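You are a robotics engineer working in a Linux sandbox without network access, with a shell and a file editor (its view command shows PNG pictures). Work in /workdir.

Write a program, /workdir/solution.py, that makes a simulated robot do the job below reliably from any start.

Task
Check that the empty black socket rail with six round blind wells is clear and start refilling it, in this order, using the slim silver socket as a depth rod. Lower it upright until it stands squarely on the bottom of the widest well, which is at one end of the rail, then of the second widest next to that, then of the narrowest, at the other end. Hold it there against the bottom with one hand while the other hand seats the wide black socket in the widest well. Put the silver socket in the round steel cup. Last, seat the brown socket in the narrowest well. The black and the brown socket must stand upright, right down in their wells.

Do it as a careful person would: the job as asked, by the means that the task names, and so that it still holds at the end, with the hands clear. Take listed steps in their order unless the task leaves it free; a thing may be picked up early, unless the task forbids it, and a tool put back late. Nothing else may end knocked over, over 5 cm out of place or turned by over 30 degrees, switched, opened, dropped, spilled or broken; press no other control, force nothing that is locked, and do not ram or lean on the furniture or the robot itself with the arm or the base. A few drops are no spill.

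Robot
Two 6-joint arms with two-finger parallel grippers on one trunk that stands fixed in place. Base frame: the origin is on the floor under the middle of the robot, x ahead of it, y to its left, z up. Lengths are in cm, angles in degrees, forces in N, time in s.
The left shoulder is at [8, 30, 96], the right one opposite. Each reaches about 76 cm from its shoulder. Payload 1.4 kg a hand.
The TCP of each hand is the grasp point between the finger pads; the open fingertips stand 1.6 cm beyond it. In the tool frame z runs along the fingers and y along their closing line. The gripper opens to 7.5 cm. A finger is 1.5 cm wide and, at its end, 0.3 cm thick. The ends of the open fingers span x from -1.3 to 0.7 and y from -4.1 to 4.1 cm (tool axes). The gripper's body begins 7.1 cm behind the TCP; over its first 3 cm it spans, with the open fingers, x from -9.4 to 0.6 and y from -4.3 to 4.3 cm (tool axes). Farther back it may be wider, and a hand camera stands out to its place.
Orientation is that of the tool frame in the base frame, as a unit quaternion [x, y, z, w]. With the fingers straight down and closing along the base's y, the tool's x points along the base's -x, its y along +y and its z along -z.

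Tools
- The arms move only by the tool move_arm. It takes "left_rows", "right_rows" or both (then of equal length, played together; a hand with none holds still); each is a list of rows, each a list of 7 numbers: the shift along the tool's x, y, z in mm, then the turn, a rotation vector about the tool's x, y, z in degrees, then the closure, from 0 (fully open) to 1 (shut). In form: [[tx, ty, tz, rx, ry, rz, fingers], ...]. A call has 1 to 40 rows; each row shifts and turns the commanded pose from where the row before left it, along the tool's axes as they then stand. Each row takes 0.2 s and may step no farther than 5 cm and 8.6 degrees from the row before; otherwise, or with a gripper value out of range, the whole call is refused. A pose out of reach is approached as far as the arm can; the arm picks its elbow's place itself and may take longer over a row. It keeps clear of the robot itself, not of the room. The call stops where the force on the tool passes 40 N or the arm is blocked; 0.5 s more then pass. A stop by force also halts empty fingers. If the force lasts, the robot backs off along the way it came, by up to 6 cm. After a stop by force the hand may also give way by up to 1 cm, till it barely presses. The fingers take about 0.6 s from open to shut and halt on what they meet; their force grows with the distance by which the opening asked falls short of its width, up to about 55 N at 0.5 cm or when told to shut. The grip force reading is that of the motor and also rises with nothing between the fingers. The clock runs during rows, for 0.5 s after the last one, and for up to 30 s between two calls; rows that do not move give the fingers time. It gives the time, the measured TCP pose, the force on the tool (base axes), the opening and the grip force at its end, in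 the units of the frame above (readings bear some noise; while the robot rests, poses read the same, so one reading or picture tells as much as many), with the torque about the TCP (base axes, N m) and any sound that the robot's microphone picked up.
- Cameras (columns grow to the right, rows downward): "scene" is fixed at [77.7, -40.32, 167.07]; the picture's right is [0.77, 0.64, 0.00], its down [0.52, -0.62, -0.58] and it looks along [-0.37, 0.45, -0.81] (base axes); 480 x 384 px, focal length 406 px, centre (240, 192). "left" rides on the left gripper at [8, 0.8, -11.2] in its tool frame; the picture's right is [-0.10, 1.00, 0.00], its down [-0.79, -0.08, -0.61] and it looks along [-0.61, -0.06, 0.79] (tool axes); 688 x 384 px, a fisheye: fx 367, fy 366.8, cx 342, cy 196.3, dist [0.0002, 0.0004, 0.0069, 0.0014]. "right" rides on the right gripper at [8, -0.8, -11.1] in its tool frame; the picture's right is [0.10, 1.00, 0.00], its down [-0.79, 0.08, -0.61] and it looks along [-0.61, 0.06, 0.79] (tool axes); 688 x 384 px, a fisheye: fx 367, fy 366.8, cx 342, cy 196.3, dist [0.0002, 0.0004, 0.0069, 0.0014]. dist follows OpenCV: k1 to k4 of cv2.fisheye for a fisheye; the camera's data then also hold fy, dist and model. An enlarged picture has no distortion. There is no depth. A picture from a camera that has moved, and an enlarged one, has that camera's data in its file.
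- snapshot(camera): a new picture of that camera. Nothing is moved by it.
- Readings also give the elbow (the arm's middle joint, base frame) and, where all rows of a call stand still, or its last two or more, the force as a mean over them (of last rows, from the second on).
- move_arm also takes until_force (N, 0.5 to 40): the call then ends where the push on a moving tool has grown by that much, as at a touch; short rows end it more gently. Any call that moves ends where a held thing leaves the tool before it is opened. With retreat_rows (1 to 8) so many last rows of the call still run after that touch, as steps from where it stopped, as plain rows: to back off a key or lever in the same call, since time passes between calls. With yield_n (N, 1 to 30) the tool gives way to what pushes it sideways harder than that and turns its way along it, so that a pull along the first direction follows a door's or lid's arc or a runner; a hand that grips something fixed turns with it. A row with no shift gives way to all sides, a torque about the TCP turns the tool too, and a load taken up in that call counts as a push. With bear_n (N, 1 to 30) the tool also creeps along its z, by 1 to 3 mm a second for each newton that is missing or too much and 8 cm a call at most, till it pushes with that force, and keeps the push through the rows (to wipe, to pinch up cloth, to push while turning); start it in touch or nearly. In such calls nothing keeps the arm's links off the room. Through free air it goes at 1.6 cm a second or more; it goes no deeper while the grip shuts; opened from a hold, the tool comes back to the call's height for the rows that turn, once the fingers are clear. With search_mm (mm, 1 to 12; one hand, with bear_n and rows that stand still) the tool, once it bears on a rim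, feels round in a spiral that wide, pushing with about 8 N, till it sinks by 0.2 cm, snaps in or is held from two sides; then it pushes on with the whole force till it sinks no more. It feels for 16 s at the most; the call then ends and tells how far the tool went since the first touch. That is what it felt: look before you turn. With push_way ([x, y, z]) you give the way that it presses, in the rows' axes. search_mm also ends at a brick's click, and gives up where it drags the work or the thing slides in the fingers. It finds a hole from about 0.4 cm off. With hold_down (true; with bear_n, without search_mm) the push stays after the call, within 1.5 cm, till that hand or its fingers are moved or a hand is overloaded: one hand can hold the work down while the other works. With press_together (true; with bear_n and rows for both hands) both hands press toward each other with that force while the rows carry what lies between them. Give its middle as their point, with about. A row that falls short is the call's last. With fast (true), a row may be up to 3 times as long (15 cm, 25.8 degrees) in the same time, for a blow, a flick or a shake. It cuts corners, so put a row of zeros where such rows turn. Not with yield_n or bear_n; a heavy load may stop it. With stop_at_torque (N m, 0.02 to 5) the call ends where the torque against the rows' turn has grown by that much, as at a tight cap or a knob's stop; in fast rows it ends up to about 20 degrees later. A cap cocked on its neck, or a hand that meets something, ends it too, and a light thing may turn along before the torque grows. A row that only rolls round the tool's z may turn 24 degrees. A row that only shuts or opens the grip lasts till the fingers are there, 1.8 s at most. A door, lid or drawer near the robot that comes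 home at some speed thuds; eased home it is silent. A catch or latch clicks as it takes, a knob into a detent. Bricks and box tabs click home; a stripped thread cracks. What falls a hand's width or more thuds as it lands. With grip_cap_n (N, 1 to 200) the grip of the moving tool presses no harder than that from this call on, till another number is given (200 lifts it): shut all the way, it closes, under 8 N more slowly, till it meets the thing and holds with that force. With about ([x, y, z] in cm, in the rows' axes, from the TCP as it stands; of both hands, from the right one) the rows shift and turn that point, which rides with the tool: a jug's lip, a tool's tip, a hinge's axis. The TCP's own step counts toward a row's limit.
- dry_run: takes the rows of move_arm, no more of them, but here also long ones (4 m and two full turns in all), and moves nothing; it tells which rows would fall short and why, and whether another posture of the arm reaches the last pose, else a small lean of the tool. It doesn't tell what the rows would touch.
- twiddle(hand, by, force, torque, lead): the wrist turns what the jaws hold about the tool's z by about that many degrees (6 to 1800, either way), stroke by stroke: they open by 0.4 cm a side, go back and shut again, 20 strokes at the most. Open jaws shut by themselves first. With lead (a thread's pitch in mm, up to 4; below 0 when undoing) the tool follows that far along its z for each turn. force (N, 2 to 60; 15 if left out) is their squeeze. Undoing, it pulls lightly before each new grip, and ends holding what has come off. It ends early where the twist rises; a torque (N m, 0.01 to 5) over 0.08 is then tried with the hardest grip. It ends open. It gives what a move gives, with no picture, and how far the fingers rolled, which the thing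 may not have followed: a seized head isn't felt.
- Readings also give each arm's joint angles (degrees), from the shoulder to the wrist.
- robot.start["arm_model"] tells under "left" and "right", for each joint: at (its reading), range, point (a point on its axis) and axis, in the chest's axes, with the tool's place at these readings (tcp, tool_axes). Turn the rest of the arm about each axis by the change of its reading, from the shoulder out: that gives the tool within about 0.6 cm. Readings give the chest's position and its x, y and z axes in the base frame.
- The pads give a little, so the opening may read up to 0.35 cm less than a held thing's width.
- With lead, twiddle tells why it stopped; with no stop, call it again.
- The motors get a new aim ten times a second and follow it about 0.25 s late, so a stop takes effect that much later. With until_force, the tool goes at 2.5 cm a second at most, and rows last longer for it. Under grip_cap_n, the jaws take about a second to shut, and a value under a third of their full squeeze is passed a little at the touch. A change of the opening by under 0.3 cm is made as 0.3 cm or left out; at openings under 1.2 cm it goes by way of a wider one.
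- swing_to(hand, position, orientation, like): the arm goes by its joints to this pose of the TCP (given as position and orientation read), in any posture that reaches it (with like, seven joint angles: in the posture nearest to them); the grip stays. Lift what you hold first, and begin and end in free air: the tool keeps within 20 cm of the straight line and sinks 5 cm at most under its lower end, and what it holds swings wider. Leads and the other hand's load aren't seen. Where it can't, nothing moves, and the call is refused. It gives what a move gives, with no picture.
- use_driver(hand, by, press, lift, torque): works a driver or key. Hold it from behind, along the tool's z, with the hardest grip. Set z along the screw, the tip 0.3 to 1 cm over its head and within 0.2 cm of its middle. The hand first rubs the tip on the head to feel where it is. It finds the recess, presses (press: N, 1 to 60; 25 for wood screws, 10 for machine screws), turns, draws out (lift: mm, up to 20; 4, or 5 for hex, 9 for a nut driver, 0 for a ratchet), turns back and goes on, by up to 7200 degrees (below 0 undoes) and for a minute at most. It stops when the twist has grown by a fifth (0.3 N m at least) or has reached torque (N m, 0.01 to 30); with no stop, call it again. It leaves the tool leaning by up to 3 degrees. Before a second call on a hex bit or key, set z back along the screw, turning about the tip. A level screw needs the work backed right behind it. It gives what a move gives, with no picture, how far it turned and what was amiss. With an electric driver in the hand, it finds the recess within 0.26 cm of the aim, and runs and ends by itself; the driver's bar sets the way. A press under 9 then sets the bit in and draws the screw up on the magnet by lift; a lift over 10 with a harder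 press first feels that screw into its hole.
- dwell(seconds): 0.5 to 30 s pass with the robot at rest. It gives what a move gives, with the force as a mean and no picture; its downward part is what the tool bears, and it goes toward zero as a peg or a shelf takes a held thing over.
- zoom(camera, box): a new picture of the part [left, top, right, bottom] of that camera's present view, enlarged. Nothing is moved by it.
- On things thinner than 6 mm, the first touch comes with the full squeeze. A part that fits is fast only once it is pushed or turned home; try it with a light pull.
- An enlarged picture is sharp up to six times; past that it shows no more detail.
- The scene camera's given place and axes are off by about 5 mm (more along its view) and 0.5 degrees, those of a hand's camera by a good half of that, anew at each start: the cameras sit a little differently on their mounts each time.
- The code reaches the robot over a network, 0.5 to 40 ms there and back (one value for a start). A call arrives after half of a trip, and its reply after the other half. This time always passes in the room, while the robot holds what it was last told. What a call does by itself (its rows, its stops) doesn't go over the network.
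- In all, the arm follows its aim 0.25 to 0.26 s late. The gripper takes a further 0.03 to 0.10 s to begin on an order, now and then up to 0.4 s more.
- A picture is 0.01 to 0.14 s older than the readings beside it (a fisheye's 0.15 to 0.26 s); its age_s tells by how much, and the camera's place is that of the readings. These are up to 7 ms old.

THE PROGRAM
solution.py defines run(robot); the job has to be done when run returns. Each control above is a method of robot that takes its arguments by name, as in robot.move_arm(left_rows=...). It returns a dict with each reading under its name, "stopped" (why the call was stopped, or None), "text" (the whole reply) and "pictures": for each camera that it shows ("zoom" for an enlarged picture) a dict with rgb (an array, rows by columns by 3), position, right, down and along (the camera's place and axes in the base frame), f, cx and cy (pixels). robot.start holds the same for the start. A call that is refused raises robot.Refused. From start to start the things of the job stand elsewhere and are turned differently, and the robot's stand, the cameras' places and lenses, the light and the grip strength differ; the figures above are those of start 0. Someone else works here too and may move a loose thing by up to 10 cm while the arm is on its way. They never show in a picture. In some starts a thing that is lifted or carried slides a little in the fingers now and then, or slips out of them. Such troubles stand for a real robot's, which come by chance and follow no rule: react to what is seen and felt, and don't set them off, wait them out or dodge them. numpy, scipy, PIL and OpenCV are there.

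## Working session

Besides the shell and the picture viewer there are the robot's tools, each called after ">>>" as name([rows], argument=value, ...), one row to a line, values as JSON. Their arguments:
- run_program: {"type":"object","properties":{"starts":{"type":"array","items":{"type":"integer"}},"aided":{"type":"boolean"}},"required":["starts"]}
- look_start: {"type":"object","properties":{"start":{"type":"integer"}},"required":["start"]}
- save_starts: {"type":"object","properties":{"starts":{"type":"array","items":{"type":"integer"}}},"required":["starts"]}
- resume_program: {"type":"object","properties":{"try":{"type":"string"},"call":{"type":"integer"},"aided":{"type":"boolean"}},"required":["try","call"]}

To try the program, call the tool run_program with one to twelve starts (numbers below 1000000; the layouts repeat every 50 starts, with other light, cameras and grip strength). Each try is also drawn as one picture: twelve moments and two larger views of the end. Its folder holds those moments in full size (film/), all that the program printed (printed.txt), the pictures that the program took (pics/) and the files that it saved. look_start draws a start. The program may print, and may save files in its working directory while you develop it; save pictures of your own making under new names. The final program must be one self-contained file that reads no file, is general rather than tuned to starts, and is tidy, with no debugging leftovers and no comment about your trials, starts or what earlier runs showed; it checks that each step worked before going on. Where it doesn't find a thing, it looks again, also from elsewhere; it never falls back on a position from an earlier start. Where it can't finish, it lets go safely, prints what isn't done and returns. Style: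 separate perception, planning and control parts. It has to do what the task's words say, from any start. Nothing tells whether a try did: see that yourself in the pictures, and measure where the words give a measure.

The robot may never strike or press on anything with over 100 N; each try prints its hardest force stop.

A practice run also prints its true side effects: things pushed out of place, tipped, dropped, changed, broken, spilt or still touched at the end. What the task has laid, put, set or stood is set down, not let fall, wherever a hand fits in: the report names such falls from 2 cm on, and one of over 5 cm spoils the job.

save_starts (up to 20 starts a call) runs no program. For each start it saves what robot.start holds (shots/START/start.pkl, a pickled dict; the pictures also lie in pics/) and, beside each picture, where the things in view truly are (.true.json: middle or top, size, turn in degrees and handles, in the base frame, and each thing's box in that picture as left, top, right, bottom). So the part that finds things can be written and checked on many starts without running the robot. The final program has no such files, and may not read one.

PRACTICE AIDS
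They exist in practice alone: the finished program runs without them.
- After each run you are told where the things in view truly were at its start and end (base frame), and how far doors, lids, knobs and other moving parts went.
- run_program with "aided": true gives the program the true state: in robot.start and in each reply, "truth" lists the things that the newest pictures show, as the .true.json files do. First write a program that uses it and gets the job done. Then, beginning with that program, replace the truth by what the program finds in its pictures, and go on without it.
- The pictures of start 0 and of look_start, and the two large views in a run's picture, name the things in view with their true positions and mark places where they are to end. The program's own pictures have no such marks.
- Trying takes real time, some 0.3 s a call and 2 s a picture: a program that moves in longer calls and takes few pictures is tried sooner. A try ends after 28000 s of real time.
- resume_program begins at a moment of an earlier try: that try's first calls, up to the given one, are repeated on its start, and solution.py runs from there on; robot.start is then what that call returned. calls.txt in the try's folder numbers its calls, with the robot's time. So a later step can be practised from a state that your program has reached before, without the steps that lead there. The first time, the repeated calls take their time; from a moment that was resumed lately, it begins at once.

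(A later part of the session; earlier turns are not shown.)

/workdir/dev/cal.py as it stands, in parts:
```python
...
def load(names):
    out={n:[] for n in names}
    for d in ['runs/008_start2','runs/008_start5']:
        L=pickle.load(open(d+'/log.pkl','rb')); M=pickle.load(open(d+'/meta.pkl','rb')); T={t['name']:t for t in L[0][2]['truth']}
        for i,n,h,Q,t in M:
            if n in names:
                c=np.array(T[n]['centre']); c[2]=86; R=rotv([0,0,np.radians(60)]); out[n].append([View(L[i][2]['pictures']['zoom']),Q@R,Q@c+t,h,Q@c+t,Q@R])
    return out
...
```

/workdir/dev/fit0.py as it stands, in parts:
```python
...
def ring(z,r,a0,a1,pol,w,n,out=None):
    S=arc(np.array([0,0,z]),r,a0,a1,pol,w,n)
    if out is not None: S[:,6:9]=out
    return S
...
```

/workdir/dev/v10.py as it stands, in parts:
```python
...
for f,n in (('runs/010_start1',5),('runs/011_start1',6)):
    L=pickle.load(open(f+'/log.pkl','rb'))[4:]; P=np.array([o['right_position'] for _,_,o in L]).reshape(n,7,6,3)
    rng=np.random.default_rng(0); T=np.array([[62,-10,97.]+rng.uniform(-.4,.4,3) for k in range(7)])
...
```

```bash
mkdir -p /workdir/src; cd /workdir; cat > src/10_geometry.py <<'E'
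# ======================================================================
# Geometry
# ======================================================================

UP = np.array([0.0, 0.0, 1.0])


def unit(v):
    return np.asarray(v, float) / (np.linalg.norm(v) + 1e-12)


def turn(v):
    """Rotation matrix of a rotation vector (radians)."""
    return cv2.Rodrigues(np.asarray(v, float))[0]


def turn_vector(R):
    return Rotation.from_matrix(R).as_rotvec()


def turn_onto(a, b):
    """The least rotation that takes direction a to direction b."""
    axis = np.cross(unit(a), unit(b))
    return turn(unit(axis) * np.arctan2(np.linalg.norm(axis), unit(a) @ unit(b)))


def degrees_between(a, b):
    return np.degrees(np.arccos(np.clip(unit(a) @ unit(b), -1, 1)))


class Pose:
    """A rigid placement; `a @ b` composes poses or carries points."""

    def __init__(self, p=(0, 0, 0), R=np.eye(3)):
        self.p, self.R = np.array(p, float), np.array(R, float)

    def __matmul__(self, other):
        if isinstance(other, Pose):
            return Pose(self.R @ other.p + self.p, self.R @ other.R)
        return np.asarray(other, float) @ self.R.T + self.p

    @property
    def axis(self):
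        return self.R[:, 2]

    @property
    def lean(self):
        return degrees_between(self.axis, UP)

    def inverse(self):
        return Pose(-self.R.T @ self.p, self.R.T)

    def shifted(self, by):
        return Pose(self.p + by, self.R)

    def turned(self, R, about):
        return Pose(about + R @ (self.p - about), R @ self.R)

    def towards(self, other, share):
        swing = turn_vector(other.R @ self.R.T)
        return Pose(self.p + share * (other.p - self.p), turn(share * swing) @ self.R)

    def gap(self, other):
        """Distance (cm) and angle (degrees) to another pose."""
        return (np.linalg.norm(other.p - self.p),
                np.degrees(np.linalg.norm(turn_vector(other.R @ self.R.T))))


def spread(shift, angle, axes=np.eye(3)):
    """Covariance of a pose from standard deviations (cm, degrees) along `axes`."""
    deviation = np.r_[np.broadcast_to(shift, 3), np.radians(np.broadcast_to(angle, 3))]
    frame = np.kron(np.eye(2), axes)
    return frame @ np.diag(deviation ** 2) @ frame.T
E
cat > src/30_view.py <<'E'
class View:
    """An undistorted picture, the place of its camera and what blocks its sight."""

    def __init__(self, picture, pose):
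        self.pose, self.f = pose, picture["f"]
        self.centre = np.array([picture["cx"], picture["cy"]]) - 0.5
        self.rgb = picture["rgb"].astype(np.float32)
        self.size = np.array(self.rgb.shape[1::-1])
        gray = self.rgb.mean(2)
        warmth = cv2.GaussianBlur(self.rgb[..., 0] - self.rgb[..., 2], (0, 0), 0.8)
        self.layers = np.dstack([gray, warmth])
        self.blocked_beyond = np.full(gray.shape, np.inf, np.float32)

    def project(self, points):
        local = self.pose.inverse() @ points
        depth = np.maximum(local[..., 2], 0.1)
        return self.centre + self.f * local[..., :2] / depth[..., None], depth

    def ray(self, pixel):
        return self.pose.R @ unit(np.r_[(pixel - self.centre) / self.f, 1])

    def pixels_per_cm(self, point):
        return self.f / self.project(point)[1]

    def block(self, corners, depth=None):
        """Mark the hull of `corners` as hiding all that lies beyond `depth`."""
        pixels, depths = self.project(corners)
        if depths.min() < 1:
            return
        hull = cv2.convexHull(np.clip(pixels, -9000, 9000).round().astype(np.int32))
        mask = cv2.fillConvexPoly(np.zeros(self.blocked_beyond.shape, np.uint8), hull, 1)
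        cv2.polylines(mask, [hull], True, 1, int(4 + 0.1 * self.f / depths.mean()))
        depth = depths.mean() if depth is None else depth
        self.blocked_beyond[mask > 0] = np.minimum(self.blocked_beyond[mask > 0], depth)

    def contour(self, shape, pose, floor=-np.inf):
        """The samples of a shape's edges that this view can see above height `floor`."""
        rows = shape.edges(pose.inverse() @ self.pose.p)
        points = pose @ rows[:, :3]
        pixels, depth = self.project(points)
        along, outward = (self.project(points + 0.01 * rows[:, k:k + 3] @ pose.R.T)[0] - pixels
                          for k in (3, 6))
        normals = along[:, ::-1] * [-1, 1] / (np.linalg.norm(along, axis=1)[:, None] + 1e-12)
        normals[np.sum(normals * outward, 1) < 0] *= -1
        seen = (pixels > 4).all(1) & (pixels < self.size - 5).all(1)
        seen &= (depth > 1) & (points[:, 2] > floor)
        column, row = pixels[seen].round().astype(int).T
        seen[seen] = depth[seen] < self.blocked_beyond[row, column]
        sign, weight, layer = rows[seen, 9:].T
        return Contour(points[seen], pixels[seen], normals[seen], sign, weight,
                       layer.astype(int), weight.sum() / rows[:, 10].sum(), seen)

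    def edges_near(self, contour, reach):
        """Offsets along each sample's normal, and strengths, of its four best edges."""
        steps = np.arange(-reach - 4, reach + 5)
        sideways = contour.normals[:, ::-1] * [1, -1]
        across = contour.pixels[:, None] + contour.normals[:, None] * steps[:, None]
        strip = np.mean([cv2.remap(self.layers, np.float32(across + k * sideways[:, None]), None,
                                   cv2.INTER_LINEAR, borderMode=cv2.BORDER_REPLICATE)
                         for k in range(-3, 4)], 0)
        level = gaussian_filter1d(strip[..., 0], 1.0, axis=1)[:, 4:-4]
        slope = gaussian_filter1d(strip[np.arange(len(strip)), :, contour.layer], 1.0, axis=1, order=1)
        slope = np.where(contour.sign[:, None] == 0, abs(slope), slope * contour.sign[:, None])
        before, here, after = slope[:, 3:-5], slope[:, 4:-4], slope[:, 5:-3]
        peak = (here > before) & (here >= after) & (here > 0)
        offsets = steps[4:-4] + peak * 0.5 * (before - after) / np.minimum(before - 2 * here + after, -1e-6)
        contrast = peak * here / (0.7 + 0.012 * level)
        best = np.argsort(-contrast, axis=1)[:, :4]
        contrast = np.take_along_axis(contrast, best, 1)
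        strength = contrast ** 2 / (1 + contrast ** 2) * (0.7 + 0.15 * np.log1p(contrast))
        return np.take_along_axis(offsets, best, 1), strength

    def sensitivity(self, contour, pivot):
        """Pixels along each normal per unit of shift, and of turn about `pivot`."""
        depth = self.project(contour.points)[1]
        radial = np.sum(contour.normals * (contour.pixels - self.centre), 1)
        per_shift = np.c_[self.f * contour.normals, -radial] / depth[:, None] @ self.pose.R.T
        return np.hstack([per_shift, np.cross(contour.points - pivot, per_shift)])


Contour = namedtuple("Contour", "points pixels normals sign weight layer share seen")
Belief = namedtuple("Belief", "pose cov pivot")
Match = namedtuple("Match", "pose cov score share merit")


def refine(view, shape, belief, start=None, floor=-np.inf, reaches=(10, 5, 3), trials=24):
    """Draw a shape's edges onto those of the picture, within what `belief` allows."""
    pose = start or belief.pose
    prior = np.linalg.inv(belief.cov)
    random = np.random.default_rng(0)
    for reach in reaches:
        contour = view.contour(shape, pose, floor)
        if len(contour.points) < 12:
            return Match(pose, belief.cov, 0.0, 0.0, 0.0)
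        pivot = pose @ (belief.pose.inverse() @ belief.pivot)
        strayed = np.r_[pivot - belief.pivot, turn_vector(pose.R @ belief.pose.R.T)]
        offsets, strengths = view.edges_near(contour, reach)
        J = view.sensitivity(contour, pivot)
        noise = 0.6 + 0.008 * view.pixels_per_cm(pose.p)
        weight = contour.weight / contour.weight.sum() * contour.share
        scatter = np.linalg.inv((J.T * weight) @ J / (reach / 2.5) ** 2 + prior)
        steps = random.standard_normal((trials, 6)) @ np.linalg.cholesky(scatter).T
        steps[0] = 0
        for scale in np.geomspace(max(noise, reach / 4), noise, 7):
            misses = offsets - (steps @ J.T)[..., None]
            closeness = 1 / (1 + (misses / scale) ** 2)
            pick = (strengths * closeness).argmax(2)[..., None]
            trust = np.take_along_axis(strengths * closeness ** 2, pick, 2)[..., 0]
            trust *= EVIDENCE * weight / scale ** 2
            aims = np.take_along_axis(offsets[None], pick, 2)[..., 0]
            information = (J.T * trust[:, None]) @ J + prior
            steps = np.linalg.solve(information, ((trust * aims) @ J - prior @ strayed)[..., None])[..., 0]
        misses = offsets - (steps @ J.T)[..., None]
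        support = (strengths / (1 + (misses / noise) ** 2)).max(2) @ weight
        merit = support - np.sum((steps + strayed) @ prior * (steps + strayed), 1) / EVIDENCE
        best = merit.argmax()
        pose = pose.turned(turn(steps[best, 3:]), pivot).shifted(steps[best, :3])
    return Match(pose, np.linalg.inv(information[best]), support[best] / contour.share,
                 contour.share, merit[best])


EVIDENCE = 150.0
E
cat > src/20_shapes.py <<'E'
GRAY, WARMTH = 0, 1


def straight(a, b, outward, count, sign, weight, layer=GRAY):
    """Samples of a straight edge: place, direction, outward side, sign, weight, layer.

    Sign 1 means that the outward side is the brighter (or warmer) one, 0 that it may be either.
    """
    a, b = np.asarray(a, float), np.asarray(b, float)
    share = (np.arange(count)[:, None] + 0.5) / count
    return np.hstack([a + share * (b - a),
                      np.tile(np.r_[unit(b - a), outward, sign, weight, layer], (count, 1))])


def curved(centre, radius, bearing, half_angle, outward, count, sign, weight, layer=GRAY):
    """Samples of a level arc; `outward` None is away from its centre."""
    angle = bearing + half_angle * (2 * np.arange(count) + 1 - count) / count
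    radial = np.c_[np.cos(angle), np.sin(angle), 0 * angle]
    outward = radial if outward is None else np.tile(outward, (count, 1))
    return np.hstack([centre + radius * radial, np.cross(UP, radial), outward,
                      np.tile([sign, weight, layer], (count, 1))])


def flanks(eye, radius, low, high, count, sign, weight):
    """The two straight outlines of an upright cylinder as seen from `eye`."""
    bearing = np.arctan2(eye[1], eye[0])
    half = np.arccos(min(1.0, radius / np.hypot(*eye[:2])))
    sides = [np.array([np.cos(a), np.sin(a), 0]) for a in (bearing - half, bearing + half)]
    return np.vstack([straight(radius * s + low * UP, radius * s + high * UP, s, count, sign, weight)
                      for s in sides])
E
cat > dev/shapes_cal.py <<'E'
class Par:
    def __init__(s,fn,g): s.fn,s.g=fn,dict(g)
    def edges(s,eye): return s.fn(eye,s.g)
def rail_edges(eye,g):
    S=[]; c=np.array([(1,1),(-1,1),(-1,-1),(1,-1)]); N=np.array([(0,1,0),(-1,0,0),(0,-1,0),(1,0,0)],float)
    B=c*[g['L'],g['W']]; F=c*[g['Lb'],g['Wb']]
    front=[np.dot(N[i],eye-np.r_[c[i]*[10.05,2.05],0])>0 for i in range(4)]
    for i in range(4):
        j=(i+1)%4; n=N[i]; k,H=(60,g['Hs']) if i%2==0 else (12,g['He'])
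        if front[i]: S.append(straight((*F[i],g['Z0']),(*F[j],g['Z0']),n-UP,k,1,.6)); S.append(straight((*B[i],H),(*B[j],H),n,k,0,.5))
        else: S.append(straight((*B[i],H),(*B[j],H),n+UP,k,1,1 if i%2==0 else .2))
        if front[i]!=front[i-1]: S.append(straight((*B[i],.45),(*B[i],2.0),n+N[i-1],10,1,1.5))
    for i in range(6): S.append(curved(np.array([g[f's{i}'],0,2.2]),g[f'r{i}'],0,np.pi,None,32,1,.7))
    return np.vstack(S)
RG={'L': 10.05, 'W': 2.021, 'Lb': 9.935, 'Wb': 1.932, 'Z0': -0.03, 'Hs': 2.1, 'He': 2.045, 's0': 8.0, 's1': 4.358, 's2': 0.913, 's3': -2.407, 's4': -5.534, 's5': -8.471, 'r0': 1.709, 'r1': 1.584, 'r2': 1.521, 'r3': 1.459, 'r4': 1.338, 'r5': 1.276}
def socket_edges(eye,g):
    a=np.arctan2(eye[1],eye[0]); s=g['pol']; h=g['h']; r=g['r']; ring=lambda z,rad,b,half,out,n,sg,w,l=GRAY: curved(z*UP,rad,b,half,out,n,sg,w,l)
    S=[flanks(eye,r,g['zm']+.05,h-.15,14,s,1),flanks(eye,g['r2'],.1,g['zm']-g['wm']-.05,12,s,1),ring(.03,g['rb'],a,1.25,-UP,16,s,1),ring(g['zt'],g['rt'],a+np.pi,1.25,UP,16,s,1),
       ring(g['zh'],g['rh'],a,np.pi,None,24,1,.4),ring(g['zc'],r,a,1.25,-UP,16,0,.5),
       ring(g['zm'],r,a,1.25,UP,16,0,.5),ring(g['zm']-g['wm'],g['r2'],a,1.25,UP,16,0,.5),
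       ring(g['zg']+g['wg'],g['r2'],a,1.25,UP,16,1,.5),ring(g['zg']-g['wg'],g['r2'],a,1.25,-UP,16,1,.5)]
    return np.vstack(S)
SG={'deep socket':dict(h=5,pol=0,r=.725,r2=.73,rb=.73,zt=4.97,rt=.70,zh=4.95,rh=.41,zc=4.9,zm=2.4,wm=.11,zg=.89,wg=.045),
    'wrench socket':dict(h=4,pol=1,r=1.105,r2=1.095,rb=1.09,zt=3.97,rt=1.055,zh=3.92,rh=.735,zc=3.9,zm=2.02,wm=.1,zg=.77,wg=.045),
    'impact socket':dict(h=3,pol=1,r=1.525,r2=1.52,rb=1.5,zt=2.97,rt=1.47,zh=2.92,rh=1.126,zc=2.9,zm=1.47,wm=.1,zg=.54,wg=.045)}
E
cat > dev/core.py <<'E'
import sys,glob,pickle,time
import numpy as np, cv2
from collections import namedtuple
from scipy.ndimage import gaussian_filter1d
from scipy.spatial.transform import Rotation
np.set_printoptions(suppress=True,precision=2,linewidth=170)
for f in ['src/10_geometry.py','src/20_shapes.py','src/30_view.py','dev/shapes_cal.py']: exec(open('/workdir/'+f).read())
def cam_pose(pic): return Pose(pic['position'],Rotation.from_matrix(np.column_stack([pic['right'],pic['down'],pic['along']])).as_matrix())
def undist(pic,f=420,w=900,h=520):
    if pic.get('model')!='fisheye': return pic
    x,y=np.meshgrid((np.arange(w)+.5-w/2)/f,(np.arange(h)+.5-h/2)/f); r=np.hypot(x,y); t=np.arctan(r); k=pic['dist']; g=t*(1+k[0]*t**2+k[1]*t**4+k[2]*t**6+k[3]*t**8)/r
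    return {**pic,'model':None,'f':f,'cx':w/2,'cy':h/2,'rgb':cv2.remap(pic['rgb'],np.float32(pic['cx']-.5+pic['f']*x*g),np.float32(pic['cy']-.5+pic['fy']*y*g),cv2.INTER_CUBIC,borderMode=cv2.BORDER_REPLICATE)}
def draw(v,shape,pose,size=480,g=.6,flip=True,floor=-np.inf):
    c=v.contour(shape,pose,floor); u=c.pixels; m=(u.min(0)+u.max(0))/2; w=(u.max(0)-u.min(0)).max()/2*1.1+5; k=size/2/w
    im=cv2.warpAffine((255*(v.rgb/255)**g).astype(np.uint8),np.float32([[k,0,size/2-k*m[0]],[0,k,size/2-k*m[1]]]),(size,size),flags=cv2.INTER_CUBIC)
    for x in ((u-m)*k+size/2): cv2.circle(im,tuple((x*16).round().astype(int)),16,(0,255,0),-1,cv2.LINE_AA,4)
    return im[::-1,::-1] if flip else im
def sheet(ims,n,f='/workdir/dev/a.png'):
    ims=list(ims)+[ims[0]*0]*(-len(ims)%n); cv2.imwrite(f,np.vstack([np.hstack(ims[i:i+n]) for i in range(0,len(ims),n)])[...,::-1])
def calib(items,shape,keys,prior,its=6,minsc=.35):
    g=shape.g; g0=dict(g)
    for it in range(its):
        Hs=np.diag([prior.get(k,.15)**-2 for k in keys]); bs=-Hs@np.array([g[k]-g0[k] for k in keys]); scs=[]
        for I in items:
            v,b=I[0],I[2]; m=refine(v,shape,b,I[1],reaches=(14,8,4) if it<2 else (6,3)); I[1]=m.pose; scs.append(m.score)
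            if m.score<minsc: continue
            c=v.contour(shape,m.pose); off,st=v.edges_near(c,6); J=v.sensitivity(c,m.pose.p); sc=(0.6+0.008*v.pixels_per_cm(m.pose.p))*(2 if it<its/2 else 1)
            cl=1/(1+(off/sc)**2); j=(st*cl).argmax(1); ar=np.arange(len(j)); ww=c.weight*(st*cl**2)[ar,j]/sc**2; off=off[ar,j]
            eye=m.pose.inverse()@v.pose.p
            Jg=np.array([np.sum((v.project(m.pose@shape.fn(eye,{**g,k:g[k]+1e-4})[c.seen,:3])[0]-c.pixels)*c.normals,1)/1e-4 for k in keys]).T
            A=J.T@(J*ww[:,None])+np.linalg.inv(b.cov); B=J.T@(Jg*ww[:,None]); X=np.linalg.solve(A,B)
            Hs+=Jg.T@(Jg*ww[:,None])-B.T@X; bs+=Jg.T@(ww*off)-X.T@(J.T@(ww*off))
        d=np.linalg.solve(Hs,bs)
        for k,x in zip(keys,d): g[k]+=1.3*x
    print({k:round(float(x),3) for k,x in g.items()},np.mean(scs).round(3),np.array(scs))
E
cat > dev/cal2.py <<'E'
exec(open('dev/core.py').read()); sys.path.insert(0,'dev'); import fit0
D,G=pickle.load(open('dev/G.pkl','rb')); F=pickle.load(open('dev/F.pkl','rb'))
def item(v0,R,t): 
    p=Pose(t,R); return [View(undist(v0.pic),cam_pose(v0.pic)),p,Belief(p,spread(3,8),p.p)]
I=[item(*x[:3]) for x in D['socket rail']]+[item(*f[3:6]) for f in F if f[2]=='zoom']
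rail=Par(rail_edges,RG)
for x in I: x[1]=refine(x[0],rail,x[2],reaches=(40,20,10,5),trials=100).pose
calib(I,rail,list(RG),dict(L=.001),its=10,minsc=.5)
Rr=turn([0,0,np.radians(60)])
for (s,h,n,v0,R,t,sc,last) in F:
    if (s,h) not in((0,'left'),(1,'left'),(0,'right')): continue
    c=np.array([[58,0,86],[63,-5,86]][s]); v,p,b=item(v0,R,t); t0=time.time(); m=refine(v,rail,b,reaches=(14,8,4,3),trials=48); t0=time.time()-t0
    tool=Pose(last[h+'_position'],Rotation.from_quat(last[h+'_orientation']).as_matrix()); true=Pose(c,Rr)@m.pose.inverse()@tool
    print(s,h[0],n[0],f'{m.score:.2f} {m.share:.2f}',np.array(last[h+'_joint angles'])[[1,3,4,5]].round(),'dp',true.p-tool.p,'rot',np.degrees(turn_vector(tool.R.T@true.R)).round(1),'sd',np.degrees(np.sqrt(np.diag(m.cov)[3:])).max().round(2))
print(t0)
sheet([draw(x[0],rail,x[1],g=.5) for x in [I[i] for i in (3,4,9,11,16,23)]],3)
E
time python3 dev/cal2.py
```

```text
{'L': 10.05, 'W': 2.019, 'Lb': 9.937, 'Wb': 1.916, 'Z0': -0.08, 'Hs': 2.067, 'He': 2.046, 's0': 7.992, 's1': 4.345, 's2': 0.896, 's3': -2.425, 's4': -5.547, 's5': -8.479, 'r0': 1.707, 'r1': 1.581, 'r2': 1.52, 'r3': 1.459, 'r4': 1.333, 'r5': 1.273} 0.763 [0.85 0.35 0.81 0.86 0.72 0.82 0.67 0.6  0.79 0.79 0.65 0.76 0.84 0.27 0.8  0.78 0.6  0.8  0.21 0.05 0.67 0.79 0.65 0.75 0.86 0.78 0.8  0.87 0.8  0.99 0.67 0.7  0.94
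 0.86 0.98 0.69 0.83 0.96 0.91 0.86 0.78 0.8  0.87 0.8  0.99 0.67 0.7  0.94 0.86 0.98 0.69 0.83 0.96 0.91]
0 l s 0.60 1.00 [40. 51. 87. 90.] dp [-0.13  0.44 -0.97] rot [ 0.6 -0.5 -0.6] sd 0.73
0 l s 0.55 1.00 [46. 36. 87. 90.] dp [-0.19  0.48 -0.84] rot [ 0.6 -0.3 -0.5] sd 0.75
0 l s 0.69 1.00 [49. 37. 74. 93.] dp [ 0.06  0.4  -0.55] rot [ 0.9  0.9 -0.2] sd 0.28
0 l z 0.78 1.00 [49. 37. 74. 93.] dp [ 0.14  0.17 -0.44] rot [ 0.3  2.  -0.5] sd 0.19
0 l s 0.76 1.00 [52. 33. 65. 85.] dp [-0.08  0.1  -0.57] rot [ 1.   1.1 -0.1] sd 0.23
0 l s 0.77 0.71 [54. 35. 51. 90.] dp [ 0.19  0.3  -0.68] rot [ 0.7  1.5 -0.2] sd 0.2
0 l s 0.74 0.57 [54. 45. 32. 90.] dp [ 0.11  0.32 -1.04] rot [ 0.6  2.5 -0.2] sd 0.19
0 l z 0.80 0.49 [54. 45. 32. 90.] dp [ 0.12  0.28 -1.08] rot [ 0.7  3.2 -0.2] sd 0.26
0 l s 0.76 0.71 [54. 37. 49. 90.] dp [ 0.2   0.26 -0.74] rot [ 0.8  1.6 -0.2] sd 0.19
0 l s 0.73 1.00 [ 39.  68.  33. 110.] dp [ 0.24  0.32 -0.76] rot [0.2 2.  0.4] sd 0.16
0 l s 0.77 1.00 [52. 33. 65. 85.] dp [-0.06  0.09 -0.58] rot [ 0.9  1.1 -0.1] sd 0.22
0 l s 0.55 1.00 [48. 35. 87. 90.] dp [-0.2   0.39 -0.92] rot [ 0.4 -0.3 -0.6] sd 0.73
0 r s 0.74 1.00 [41. 51. 85. 90.] dp [-0.19 -0.79 -0.04] rot [1.5 2.5 4.2] sd 0.46
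0 r s 0.75 1.00 [47. 34. 83. 90.] dp [-0.42 -0.84 -0.65] rot [1.9 2.8 3.7] sd 0.39
0 r s 0.73 1.00 [49. 37. 75. 87.] dp [-0.24 -0.79 -0.62] rot [1.3 2.9 3.9] sd 0.34
0 r z 0.87 1.00 [49. 37. 75. 87.] dp [-0.11 -0.86 -0.61] rot [0.6 3.2 4.1] sd 0.22
0 r s 0.75 0.94 [51. 34. 65. 95.] dp [-0.08 -0.85 -0.7 ] rot [1.4 2.9 3.5] sd 0.3
0 r s 0.75 0.59 [54. 37. 50. 90.] dp [-0.11 -0.52 -1.02] rot [0.8 2.9 3.3] sd 0.35
0 r s 0.70 0.52 [54. 44. 32. 90.] dp [ 0.05 -0.47 -1.26] rot [0.8 3.3 3.3] sd 0.33
0 r z 0.80 0.66 [54. 44. 32. 90.] dp [ 0.06 -0.51 -1.27] rot [0.6 3.4 3.5] sd 0.17
0 r s 0.73 0.58 [53. 37. 49. 90.] dp [-0.12 -0.52 -1.07] rot [0.8 2.8 3.2] sd 0.38
0 r s 0.62 0.83 [38. 69. 32. 70.] dp [-0.06 -1.18 -0.59] rot [-3.1  4.1  7.2] sd 0.33
0 r s 0.72 0.95 [52. 32. 65. 95.] dp [-0.33 -1.03 -1.02] rot [1.1 3.8 3.4] sd 0.29
0 r s 0.78 1.00 [48. 34. 83. 90.] dp [-0.03 -0.35 -0.21] rot [1.7 0.9 3.6] sd 0.4
1 l s 0.51 1.00 [41. 51. 84. 90.] dp [ 0.06  1.43 -0.84] rot [ 1.   3.2 -2.1] sd 1.04
1 l s 0.61 1.00 [46. 36. 82. 90.] dp [-0.81  0.81 -1.41] rot [-0.9  3.1 -3.9] sd 0.82
1 l s 0.58 1.00 [50. 35. 75. 93.] dp [-0.27  1.68 -1.39] rot [ 0.8  3.9 -1.7] sd 0.57
1 l z 0.67 1.00 [50. 35. 75. 93.] dp [-0.15  1.45 -0.93] rot [ 0.3  5.4 -1.8] sd 0.35
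1 l s 0.70 1.00 [52. 32. 65. 85.] dp [-0.32  1.36 -1.65] rot [ 2.1  3.7 -2. ] sd 0.4
1 l s 0.76 1.00 [54. 36. 50. 90.] dp [-0.11  1.51 -1.88] rot [ 1.3  5.1 -2. ] sd 0.26
1 l s 0.71 1.00 [54. 44. 32. 90.] dp [ 0.27  1.23 -2.09] rot [ 1.2  5.3 -2. ] sd 0.18
1 l z 0.70 0.86 [54. 44. 32. 90.] dp [ 0.27  1.13 -2.07] rot [ 0.7  5.8 -2.2] sd 0.22
1 l s 0.77 1.00 [54. 36. 50. 90.] dp [ 0.05  1.46 -1.85] rot [ 1.3  4.9 -2. ] sd 0.24
1 l s 0.73 1.00 [ 39.  69.  32. 110.] dp [ 0.54  1.19 -1.41] rot [-0.2  3.9 -0.7] sd 0.37
1 l s 0.66 1.00 [53. 32. 65. 85.] dp [-0.7   1.33 -2.37] rot [ 1.2  5.1 -2.9] sd 0.45
1 l s 0.59 1.00 [50. 32. 82. 89.] dp [-0.08  1.51 -1.54] rot [ 1.2  2.5 -2. ] sd 0.9
0.03419971466064453
real	0m17.369s
user	0m15.546s
sys	0m2.071s
```

```bash
cd /workdir && ls && ls dev src runs && cat src/*.py
```

```text
dev
pics
runs
shots
solution.py
src
start0
dev:
F.pkl
G.pkl
a.png
b.png
cal.py
cal2.py
cm.pkl
core.py
e1.py
e2.py
e3.py
e4.py
e5.py
e6.py
explib.py
fit0.py
kin.py
m0.png
m12.png
m24.png
m36.png
mk.sh
mont.py
shapes_cal.py
tab.py
v1.py
v10.py
v2.py
v3.py
v4.py
v5.py
v6.py
v7.py
v8.py
v9.py

runs:
002_start1
004_start0
005_start0
006_start0
006_start1
006_start2
007_start5
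008_start2
008_start5
009_start1
010_start1
011_start1

src:
10_geometry.py
20_shapes.py
30_view.py
# ======================================================================
# Geometry
# ======================================================================

UP = np.array([0.0, 0.0, 1.0])


def unit(v):
    return np.asarray(v, float) / (np.linalg.norm(v) + 1e-12)


def turn(v):
    """Rotation matrix of a rotation vector (radians)."""
    return cv2.Rodrigues(np.asarray(v, float))[0]


def turn_vector(R):
    return Rotation.from_matrix(R).as_rotvec()


def turn_onto(a, b):
    """The least rotation that takes direction a to direction b."""
    axis = np.cross(unit(a), unit(b))
    return turn(unit(axis) * np.arctan2(np.linalg.norm(axis), unit(a) @ unit(b)))


def degrees_between(a, b):
    return np.degrees(np.arccos(np.clip(unit(a) @ unit(b), -1, 1)))


class Pose:
    """A rigid placement; `a @ b` composes poses or carries points."""

    def __init__(self, p=(0, 0, 0), R=np.eye(3)):
        self.p, self.R = np.array(p, float), np.array(R, float)

    def __matmul__(self, other):
        if isinstance(other, Pose):
            return Pose(self.R @ other.p + self.p, self.R @ other.R)
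        return np.asarray(other, float) @ self.R.T + self.p

    @property
    def axis(self):
        return self.R[:, 2]

    @property
    def lean(self):
        return degrees_between(self.axis, UP)

    def inverse(self):
        return Pose(-self.R.T @ self.p, self.R.T)

    def shifted(self, by):
        return Pose(self.p + by, self.R)

    def turned(self, R, about):
        return Pose(about + R @ (self.p - about), R @ self.R)

    def towards(self, other, share):
        swing = turn_vector(other.R @ self.R.T)
        return Pose(self.p + share * (other.p - self.p), turn(share * swing) @ self.R)

    def gap(self, other):
        """Distance (cm) and angle (degrees) to another pose."""
        return (np.linalg.norm(other.p - self.p),
                np.degrees(np.linalg.norm(turn_vector(other.R @ self.R.T))))


def spread(shift, angle, axes=np.eye(3)):
    """Covariance of a pose from standard deviations (cm, degrees) along `axes`."""
    deviation = np.r_[np.broadcast_to(shift, 3), np.radians(np.broadcast_to(angle, 3))]
    frame = np.kron(np.eye(2), axes)
    return frame @ np.diag(deviation ** 2) @ frame.T
GRAY, WARMTH = 0, 1


def straight(a, b, outward, count, sign, weight, layer=GRAY):
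    """Samples of a straight edge: place, direction, outward side, sign, weight, layer.

    Sign 1 means that the outward side is the brighter (or warmer) one, 0 that it may be either.
    """
    a, b = np.asarray(a, float), np.asarray(b, float)
    share = (np.arange(count)[:, None] + 0.5) / count
    return np.hstack([a + share * (b - a),
                      np.tile(np.r_[unit(b - a), outward, sign, weight, layer], (count, 1))])


def curved(centre, radius, bearing, half_angle, outward, count, sign, weight, layer=GRAY):
    """Samples of a level arc; `outward` None is away from its centre."""
    angle = bearing + half_angle * (2 * np.arange(count) + 1 - count) / count
    radial = np.c_[np.cos(angle), np.sin(angle), 0 * angle]
    outward = radial if outward is None else np.tile(outward, (count, 1))
    return np.hstack([centre + radius * radial, np.cross(UP, radial), outward,
                      np.tile([sign, weight, layer], (count, 1))])


def flanks(eye, radius, low, high, count, sign, weight):
    """The two straight outlines of an upright cylinder as seen from `eye`."""
    bearing = np.arctan2(eye[1], eye[0])
    half = np.arccos(min(1.0, radius / np.hypot(*eye[:2])))
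    sides = [np.array([np.cos(a), np.sin(a), 0]) for a in (bearing - half, bearing + half)]
    return np.vstack([straight(radius * s + low * UP, radius * s + high * UP, s, count, sign, weight)
                      for s in sides])
class View:
    """An undistorted picture, the place of its camera and what blocks its sight."""

    def __init__(self, picture, pose):
        self.pose, self.f = pose, picture["f"]
        self.centre = np.array([picture["cx"], picture["cy"]]) - 0.5
        self.rgb = picture["rgb"].astype(np.float32)
        self.size = np.array(self.rgb.shape[1::-1])
        gray = self.rgb.mean(2)
        warmth = cv2.GaussianBlur(self.rgb[..., 0] - self.rgb[..., 2], (0, 0), 0.8)
        self.layers = np.dstack([gray, warmth])
        self.blocked_beyond = np.full(gray.shape, np.inf, np.float32)

    def project(self, points):
        local = self.pose.inverse() @ points
        depth = np.maximum(local[..., 2], 0.1)
        return self.centre + self.f * local[..., :2] / depth[..., None], depth

    def ray(self, pixel):
        return self.pose.R @ unit(np.r_[(pixel - self.centre) / self.f, 1])

    def pixels_per_cm(self, point):
        return self.f / self.project(point)[1]

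    def block(self, corners, depth=None):
        """Mark the hull of `corners` as hiding all that lies beyond `depth`."""
        pixels, depths = self.project(corners)
        if depths.min() < 1:
            return
        hull = cv2.convexHull(np.clip(pixels, -9000, 9000).round().astype(np.int32))
        mask = cv2.fillConvexPoly(np.zeros(self.blocked_beyond.shape, np.uint8), hull, 1)
        cv2.polylines(mask, [hull], True, 1, int(4 + 0.1 * self.f / depths.mean()))
        depth = depths.mean() if depth is None else depth
        self.blocked_beyond[mask > 0] = np.minimum(self.blocked_beyond[mask > 0], depth)

    def contour(self, shape, pose, floor=-np.inf):
        """The samples of a shape's edges that this view can see above height `floor`."""
        rows = shape.edges(pose.inverse() @ self.pose.p)
        points = pose @ rows[:, :3]
        pixels, depth = self.project(points)
        along, outward = (self.project(points + 0.01 * rows[:, k:k + 3] @ pose.R.T)[0] - pixels
                          for k in (3, 6))
        normals = along[:, ::-1] * [-1, 1] / (np.linalg.norm(along, axis=1)[:, None] + 1e-12)
        normals[np.sum(normals * outward, 1) < 0] *= -1
        seen = (pixels > 4).all(1) & (pixels < self.size - 5).all(1)
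        seen &= (depth > 1) & (points[:, 2] > floor)
        column, row = pixels[seen].round().astype(int).T
        seen[seen] = depth[seen] < self.blocked_beyond[row, column]
        sign, weight, layer = rows[seen, 9:].T
        return Contour(points[seen], pixels[seen], normals[seen], sign, weight,
                       layer.astype(int), weight.sum() / rows[:, 10].sum(), seen)

    def edges_near(self, contour, reach):
        """Offsets along each sample's normal, and strengths, of its four best edges."""
        steps = np.arange(-reach - 4, reach + 5)
        sideways = contour.normals[:, ::-1] * [1, -1]
        across = contour.pixels[:, None] + contour.normals[:, None] * steps[:, None]
        strip = np.mean([cv2.remap(self.layers, np.float32(across + k * sideways[:, None]), None,
                                   cv2.INTER_LINEAR, borderMode=cv2.BORDER_REPLICATE)
                         for k in range(-3, 4)], 0)
        level = gaussian_filter1d(strip[..., 0], 1.0, axis=1)[:, 4:-4]
        slope = gaussian_filter1d(strip[np.arange(len(strip)), :, contour.layer], 1.0, axis=1, order=1)
        slope = np.where(contour.sign[:, None] == 0, abs(slope), slope * contour.sign[:, None])
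        before, here, after = slope[:, 3:-5], slope[:, 4:-4], slope[:, 5:-3]
        peak = (here > before) & (here >= after) & (here > 0)
        offsets = steps[4:-4] + peak * 0.5 * (before - after) / np.minimum(before - 2 * here + after, -1e-6)
        contrast = peak * here / (0.7 + 0.012 * level)
        best = np.argsort(-contrast, axis=1)[:, :4]
        contrast = np.take_along_axis(contrast, best, 1)
        strength = contrast ** 2 / (1 + contrast ** 2) * (0.7 + 0.15 * np.log1p(contrast))
        return np.take_along_axis(offsets, best, 1), strength

    def sensitivity(self, contour, pivot):
        """Pixels along each normal per unit of shift, and of turn about `pivot`."""
        depth = self.project(contour.points)[1]
        radial = np.sum(contour.normals * (contour.pixels - self.centre), 1)
        per_shift = np.c_[self.f * contour.normals, -radial] / depth[:, None] @ self.pose.R.T
        return np.hstack([per_shift, np.cross(contour.points - pivot, per_shift)])


Contour = namedtuple("Contour", "points pixels normals sign weight layer share seen")
Belief = namedtuple("Belief", "pose cov pivot")
Match = namedtuple("Match", "pose cov score share merit")


def refine(view, shape, belief, start=None, floor=-np.inf, reaches=(10, 5, 3), trials=24):
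    """Draw a shape's edges onto those of the picture, within what `belief` allows."""
    pose = start or belief.pose
    prior = np.linalg.inv(belief.cov)
    random = np.random.default_rng(0)
    for reach in reaches:
        contour = view.contour(shape, pose, floor)
        if len(contour.points) < 12:
            return Match(pose, belief.cov, 0.0, 0.0, 0.0)
        pivot = pose @ (belief.pose.inverse() @ belief.pivot)
        strayed = np.r_[pivot - belief.pivot, turn_vector(pose.R @ belief.pose.R.T)]
        offsets, strengths = view.edges_near(contour, reach)
        J = view.sensitivity(contour, pivot)
        noise = 0.6 + 0.008 * view.pixels_per_cm(pose.p)
        weight = contour.weight / contour.weight.sum() * contour.share
        scatter = np.linalg.inv((J.T * weight) @ J / (reach / 2.5) ** 2 + prior)
        steps = random.standard_normal((trials, 6)) @ np.linalg.cholesky(scatter).T
        steps[0] = 0
        for scale in np.geomspace(max(noise, reach / 4), noise, 7):
            misses = offsets - (steps @ J.T)[..., None]
            closeness = 1 / (1 + (misses / scale) ** 2)
            pick = (strengths * closeness).argmax(2)[..., None]
            trust = np.take_along_axis(strengths * closeness ** 2, pick, 2)[..., 0]
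            trust *= EVIDENCE * weight / scale ** 2
            aims = np.take_along_axis(offsets[None], pick, 2)[..., 0]
            information = (J.T * trust[:, None]) @ J + prior
            steps = np.linalg.solve(information, ((trust * aims) @ J - prior @ strayed)[..., None])[..., 0]
        misses = offsets - (steps @ J.T)[..., None]
        support = (strengths / (1 + (misses / noise) ** 2)).max(2) @ weight
        merit = support - np.sum((steps + strayed) @ prior * (steps + strayed), 1) / EVIDENCE
        best = merit.argmax()
        pose = pose.turned(turn(steps[best, 3:]), pivot).shifted(steps[best, :3])
    return Match(pose, np.linalg.inv(information[best]), support[best] / contour.share,
                 contour.share, merit[best])


EVIDENCE = 150.0
```

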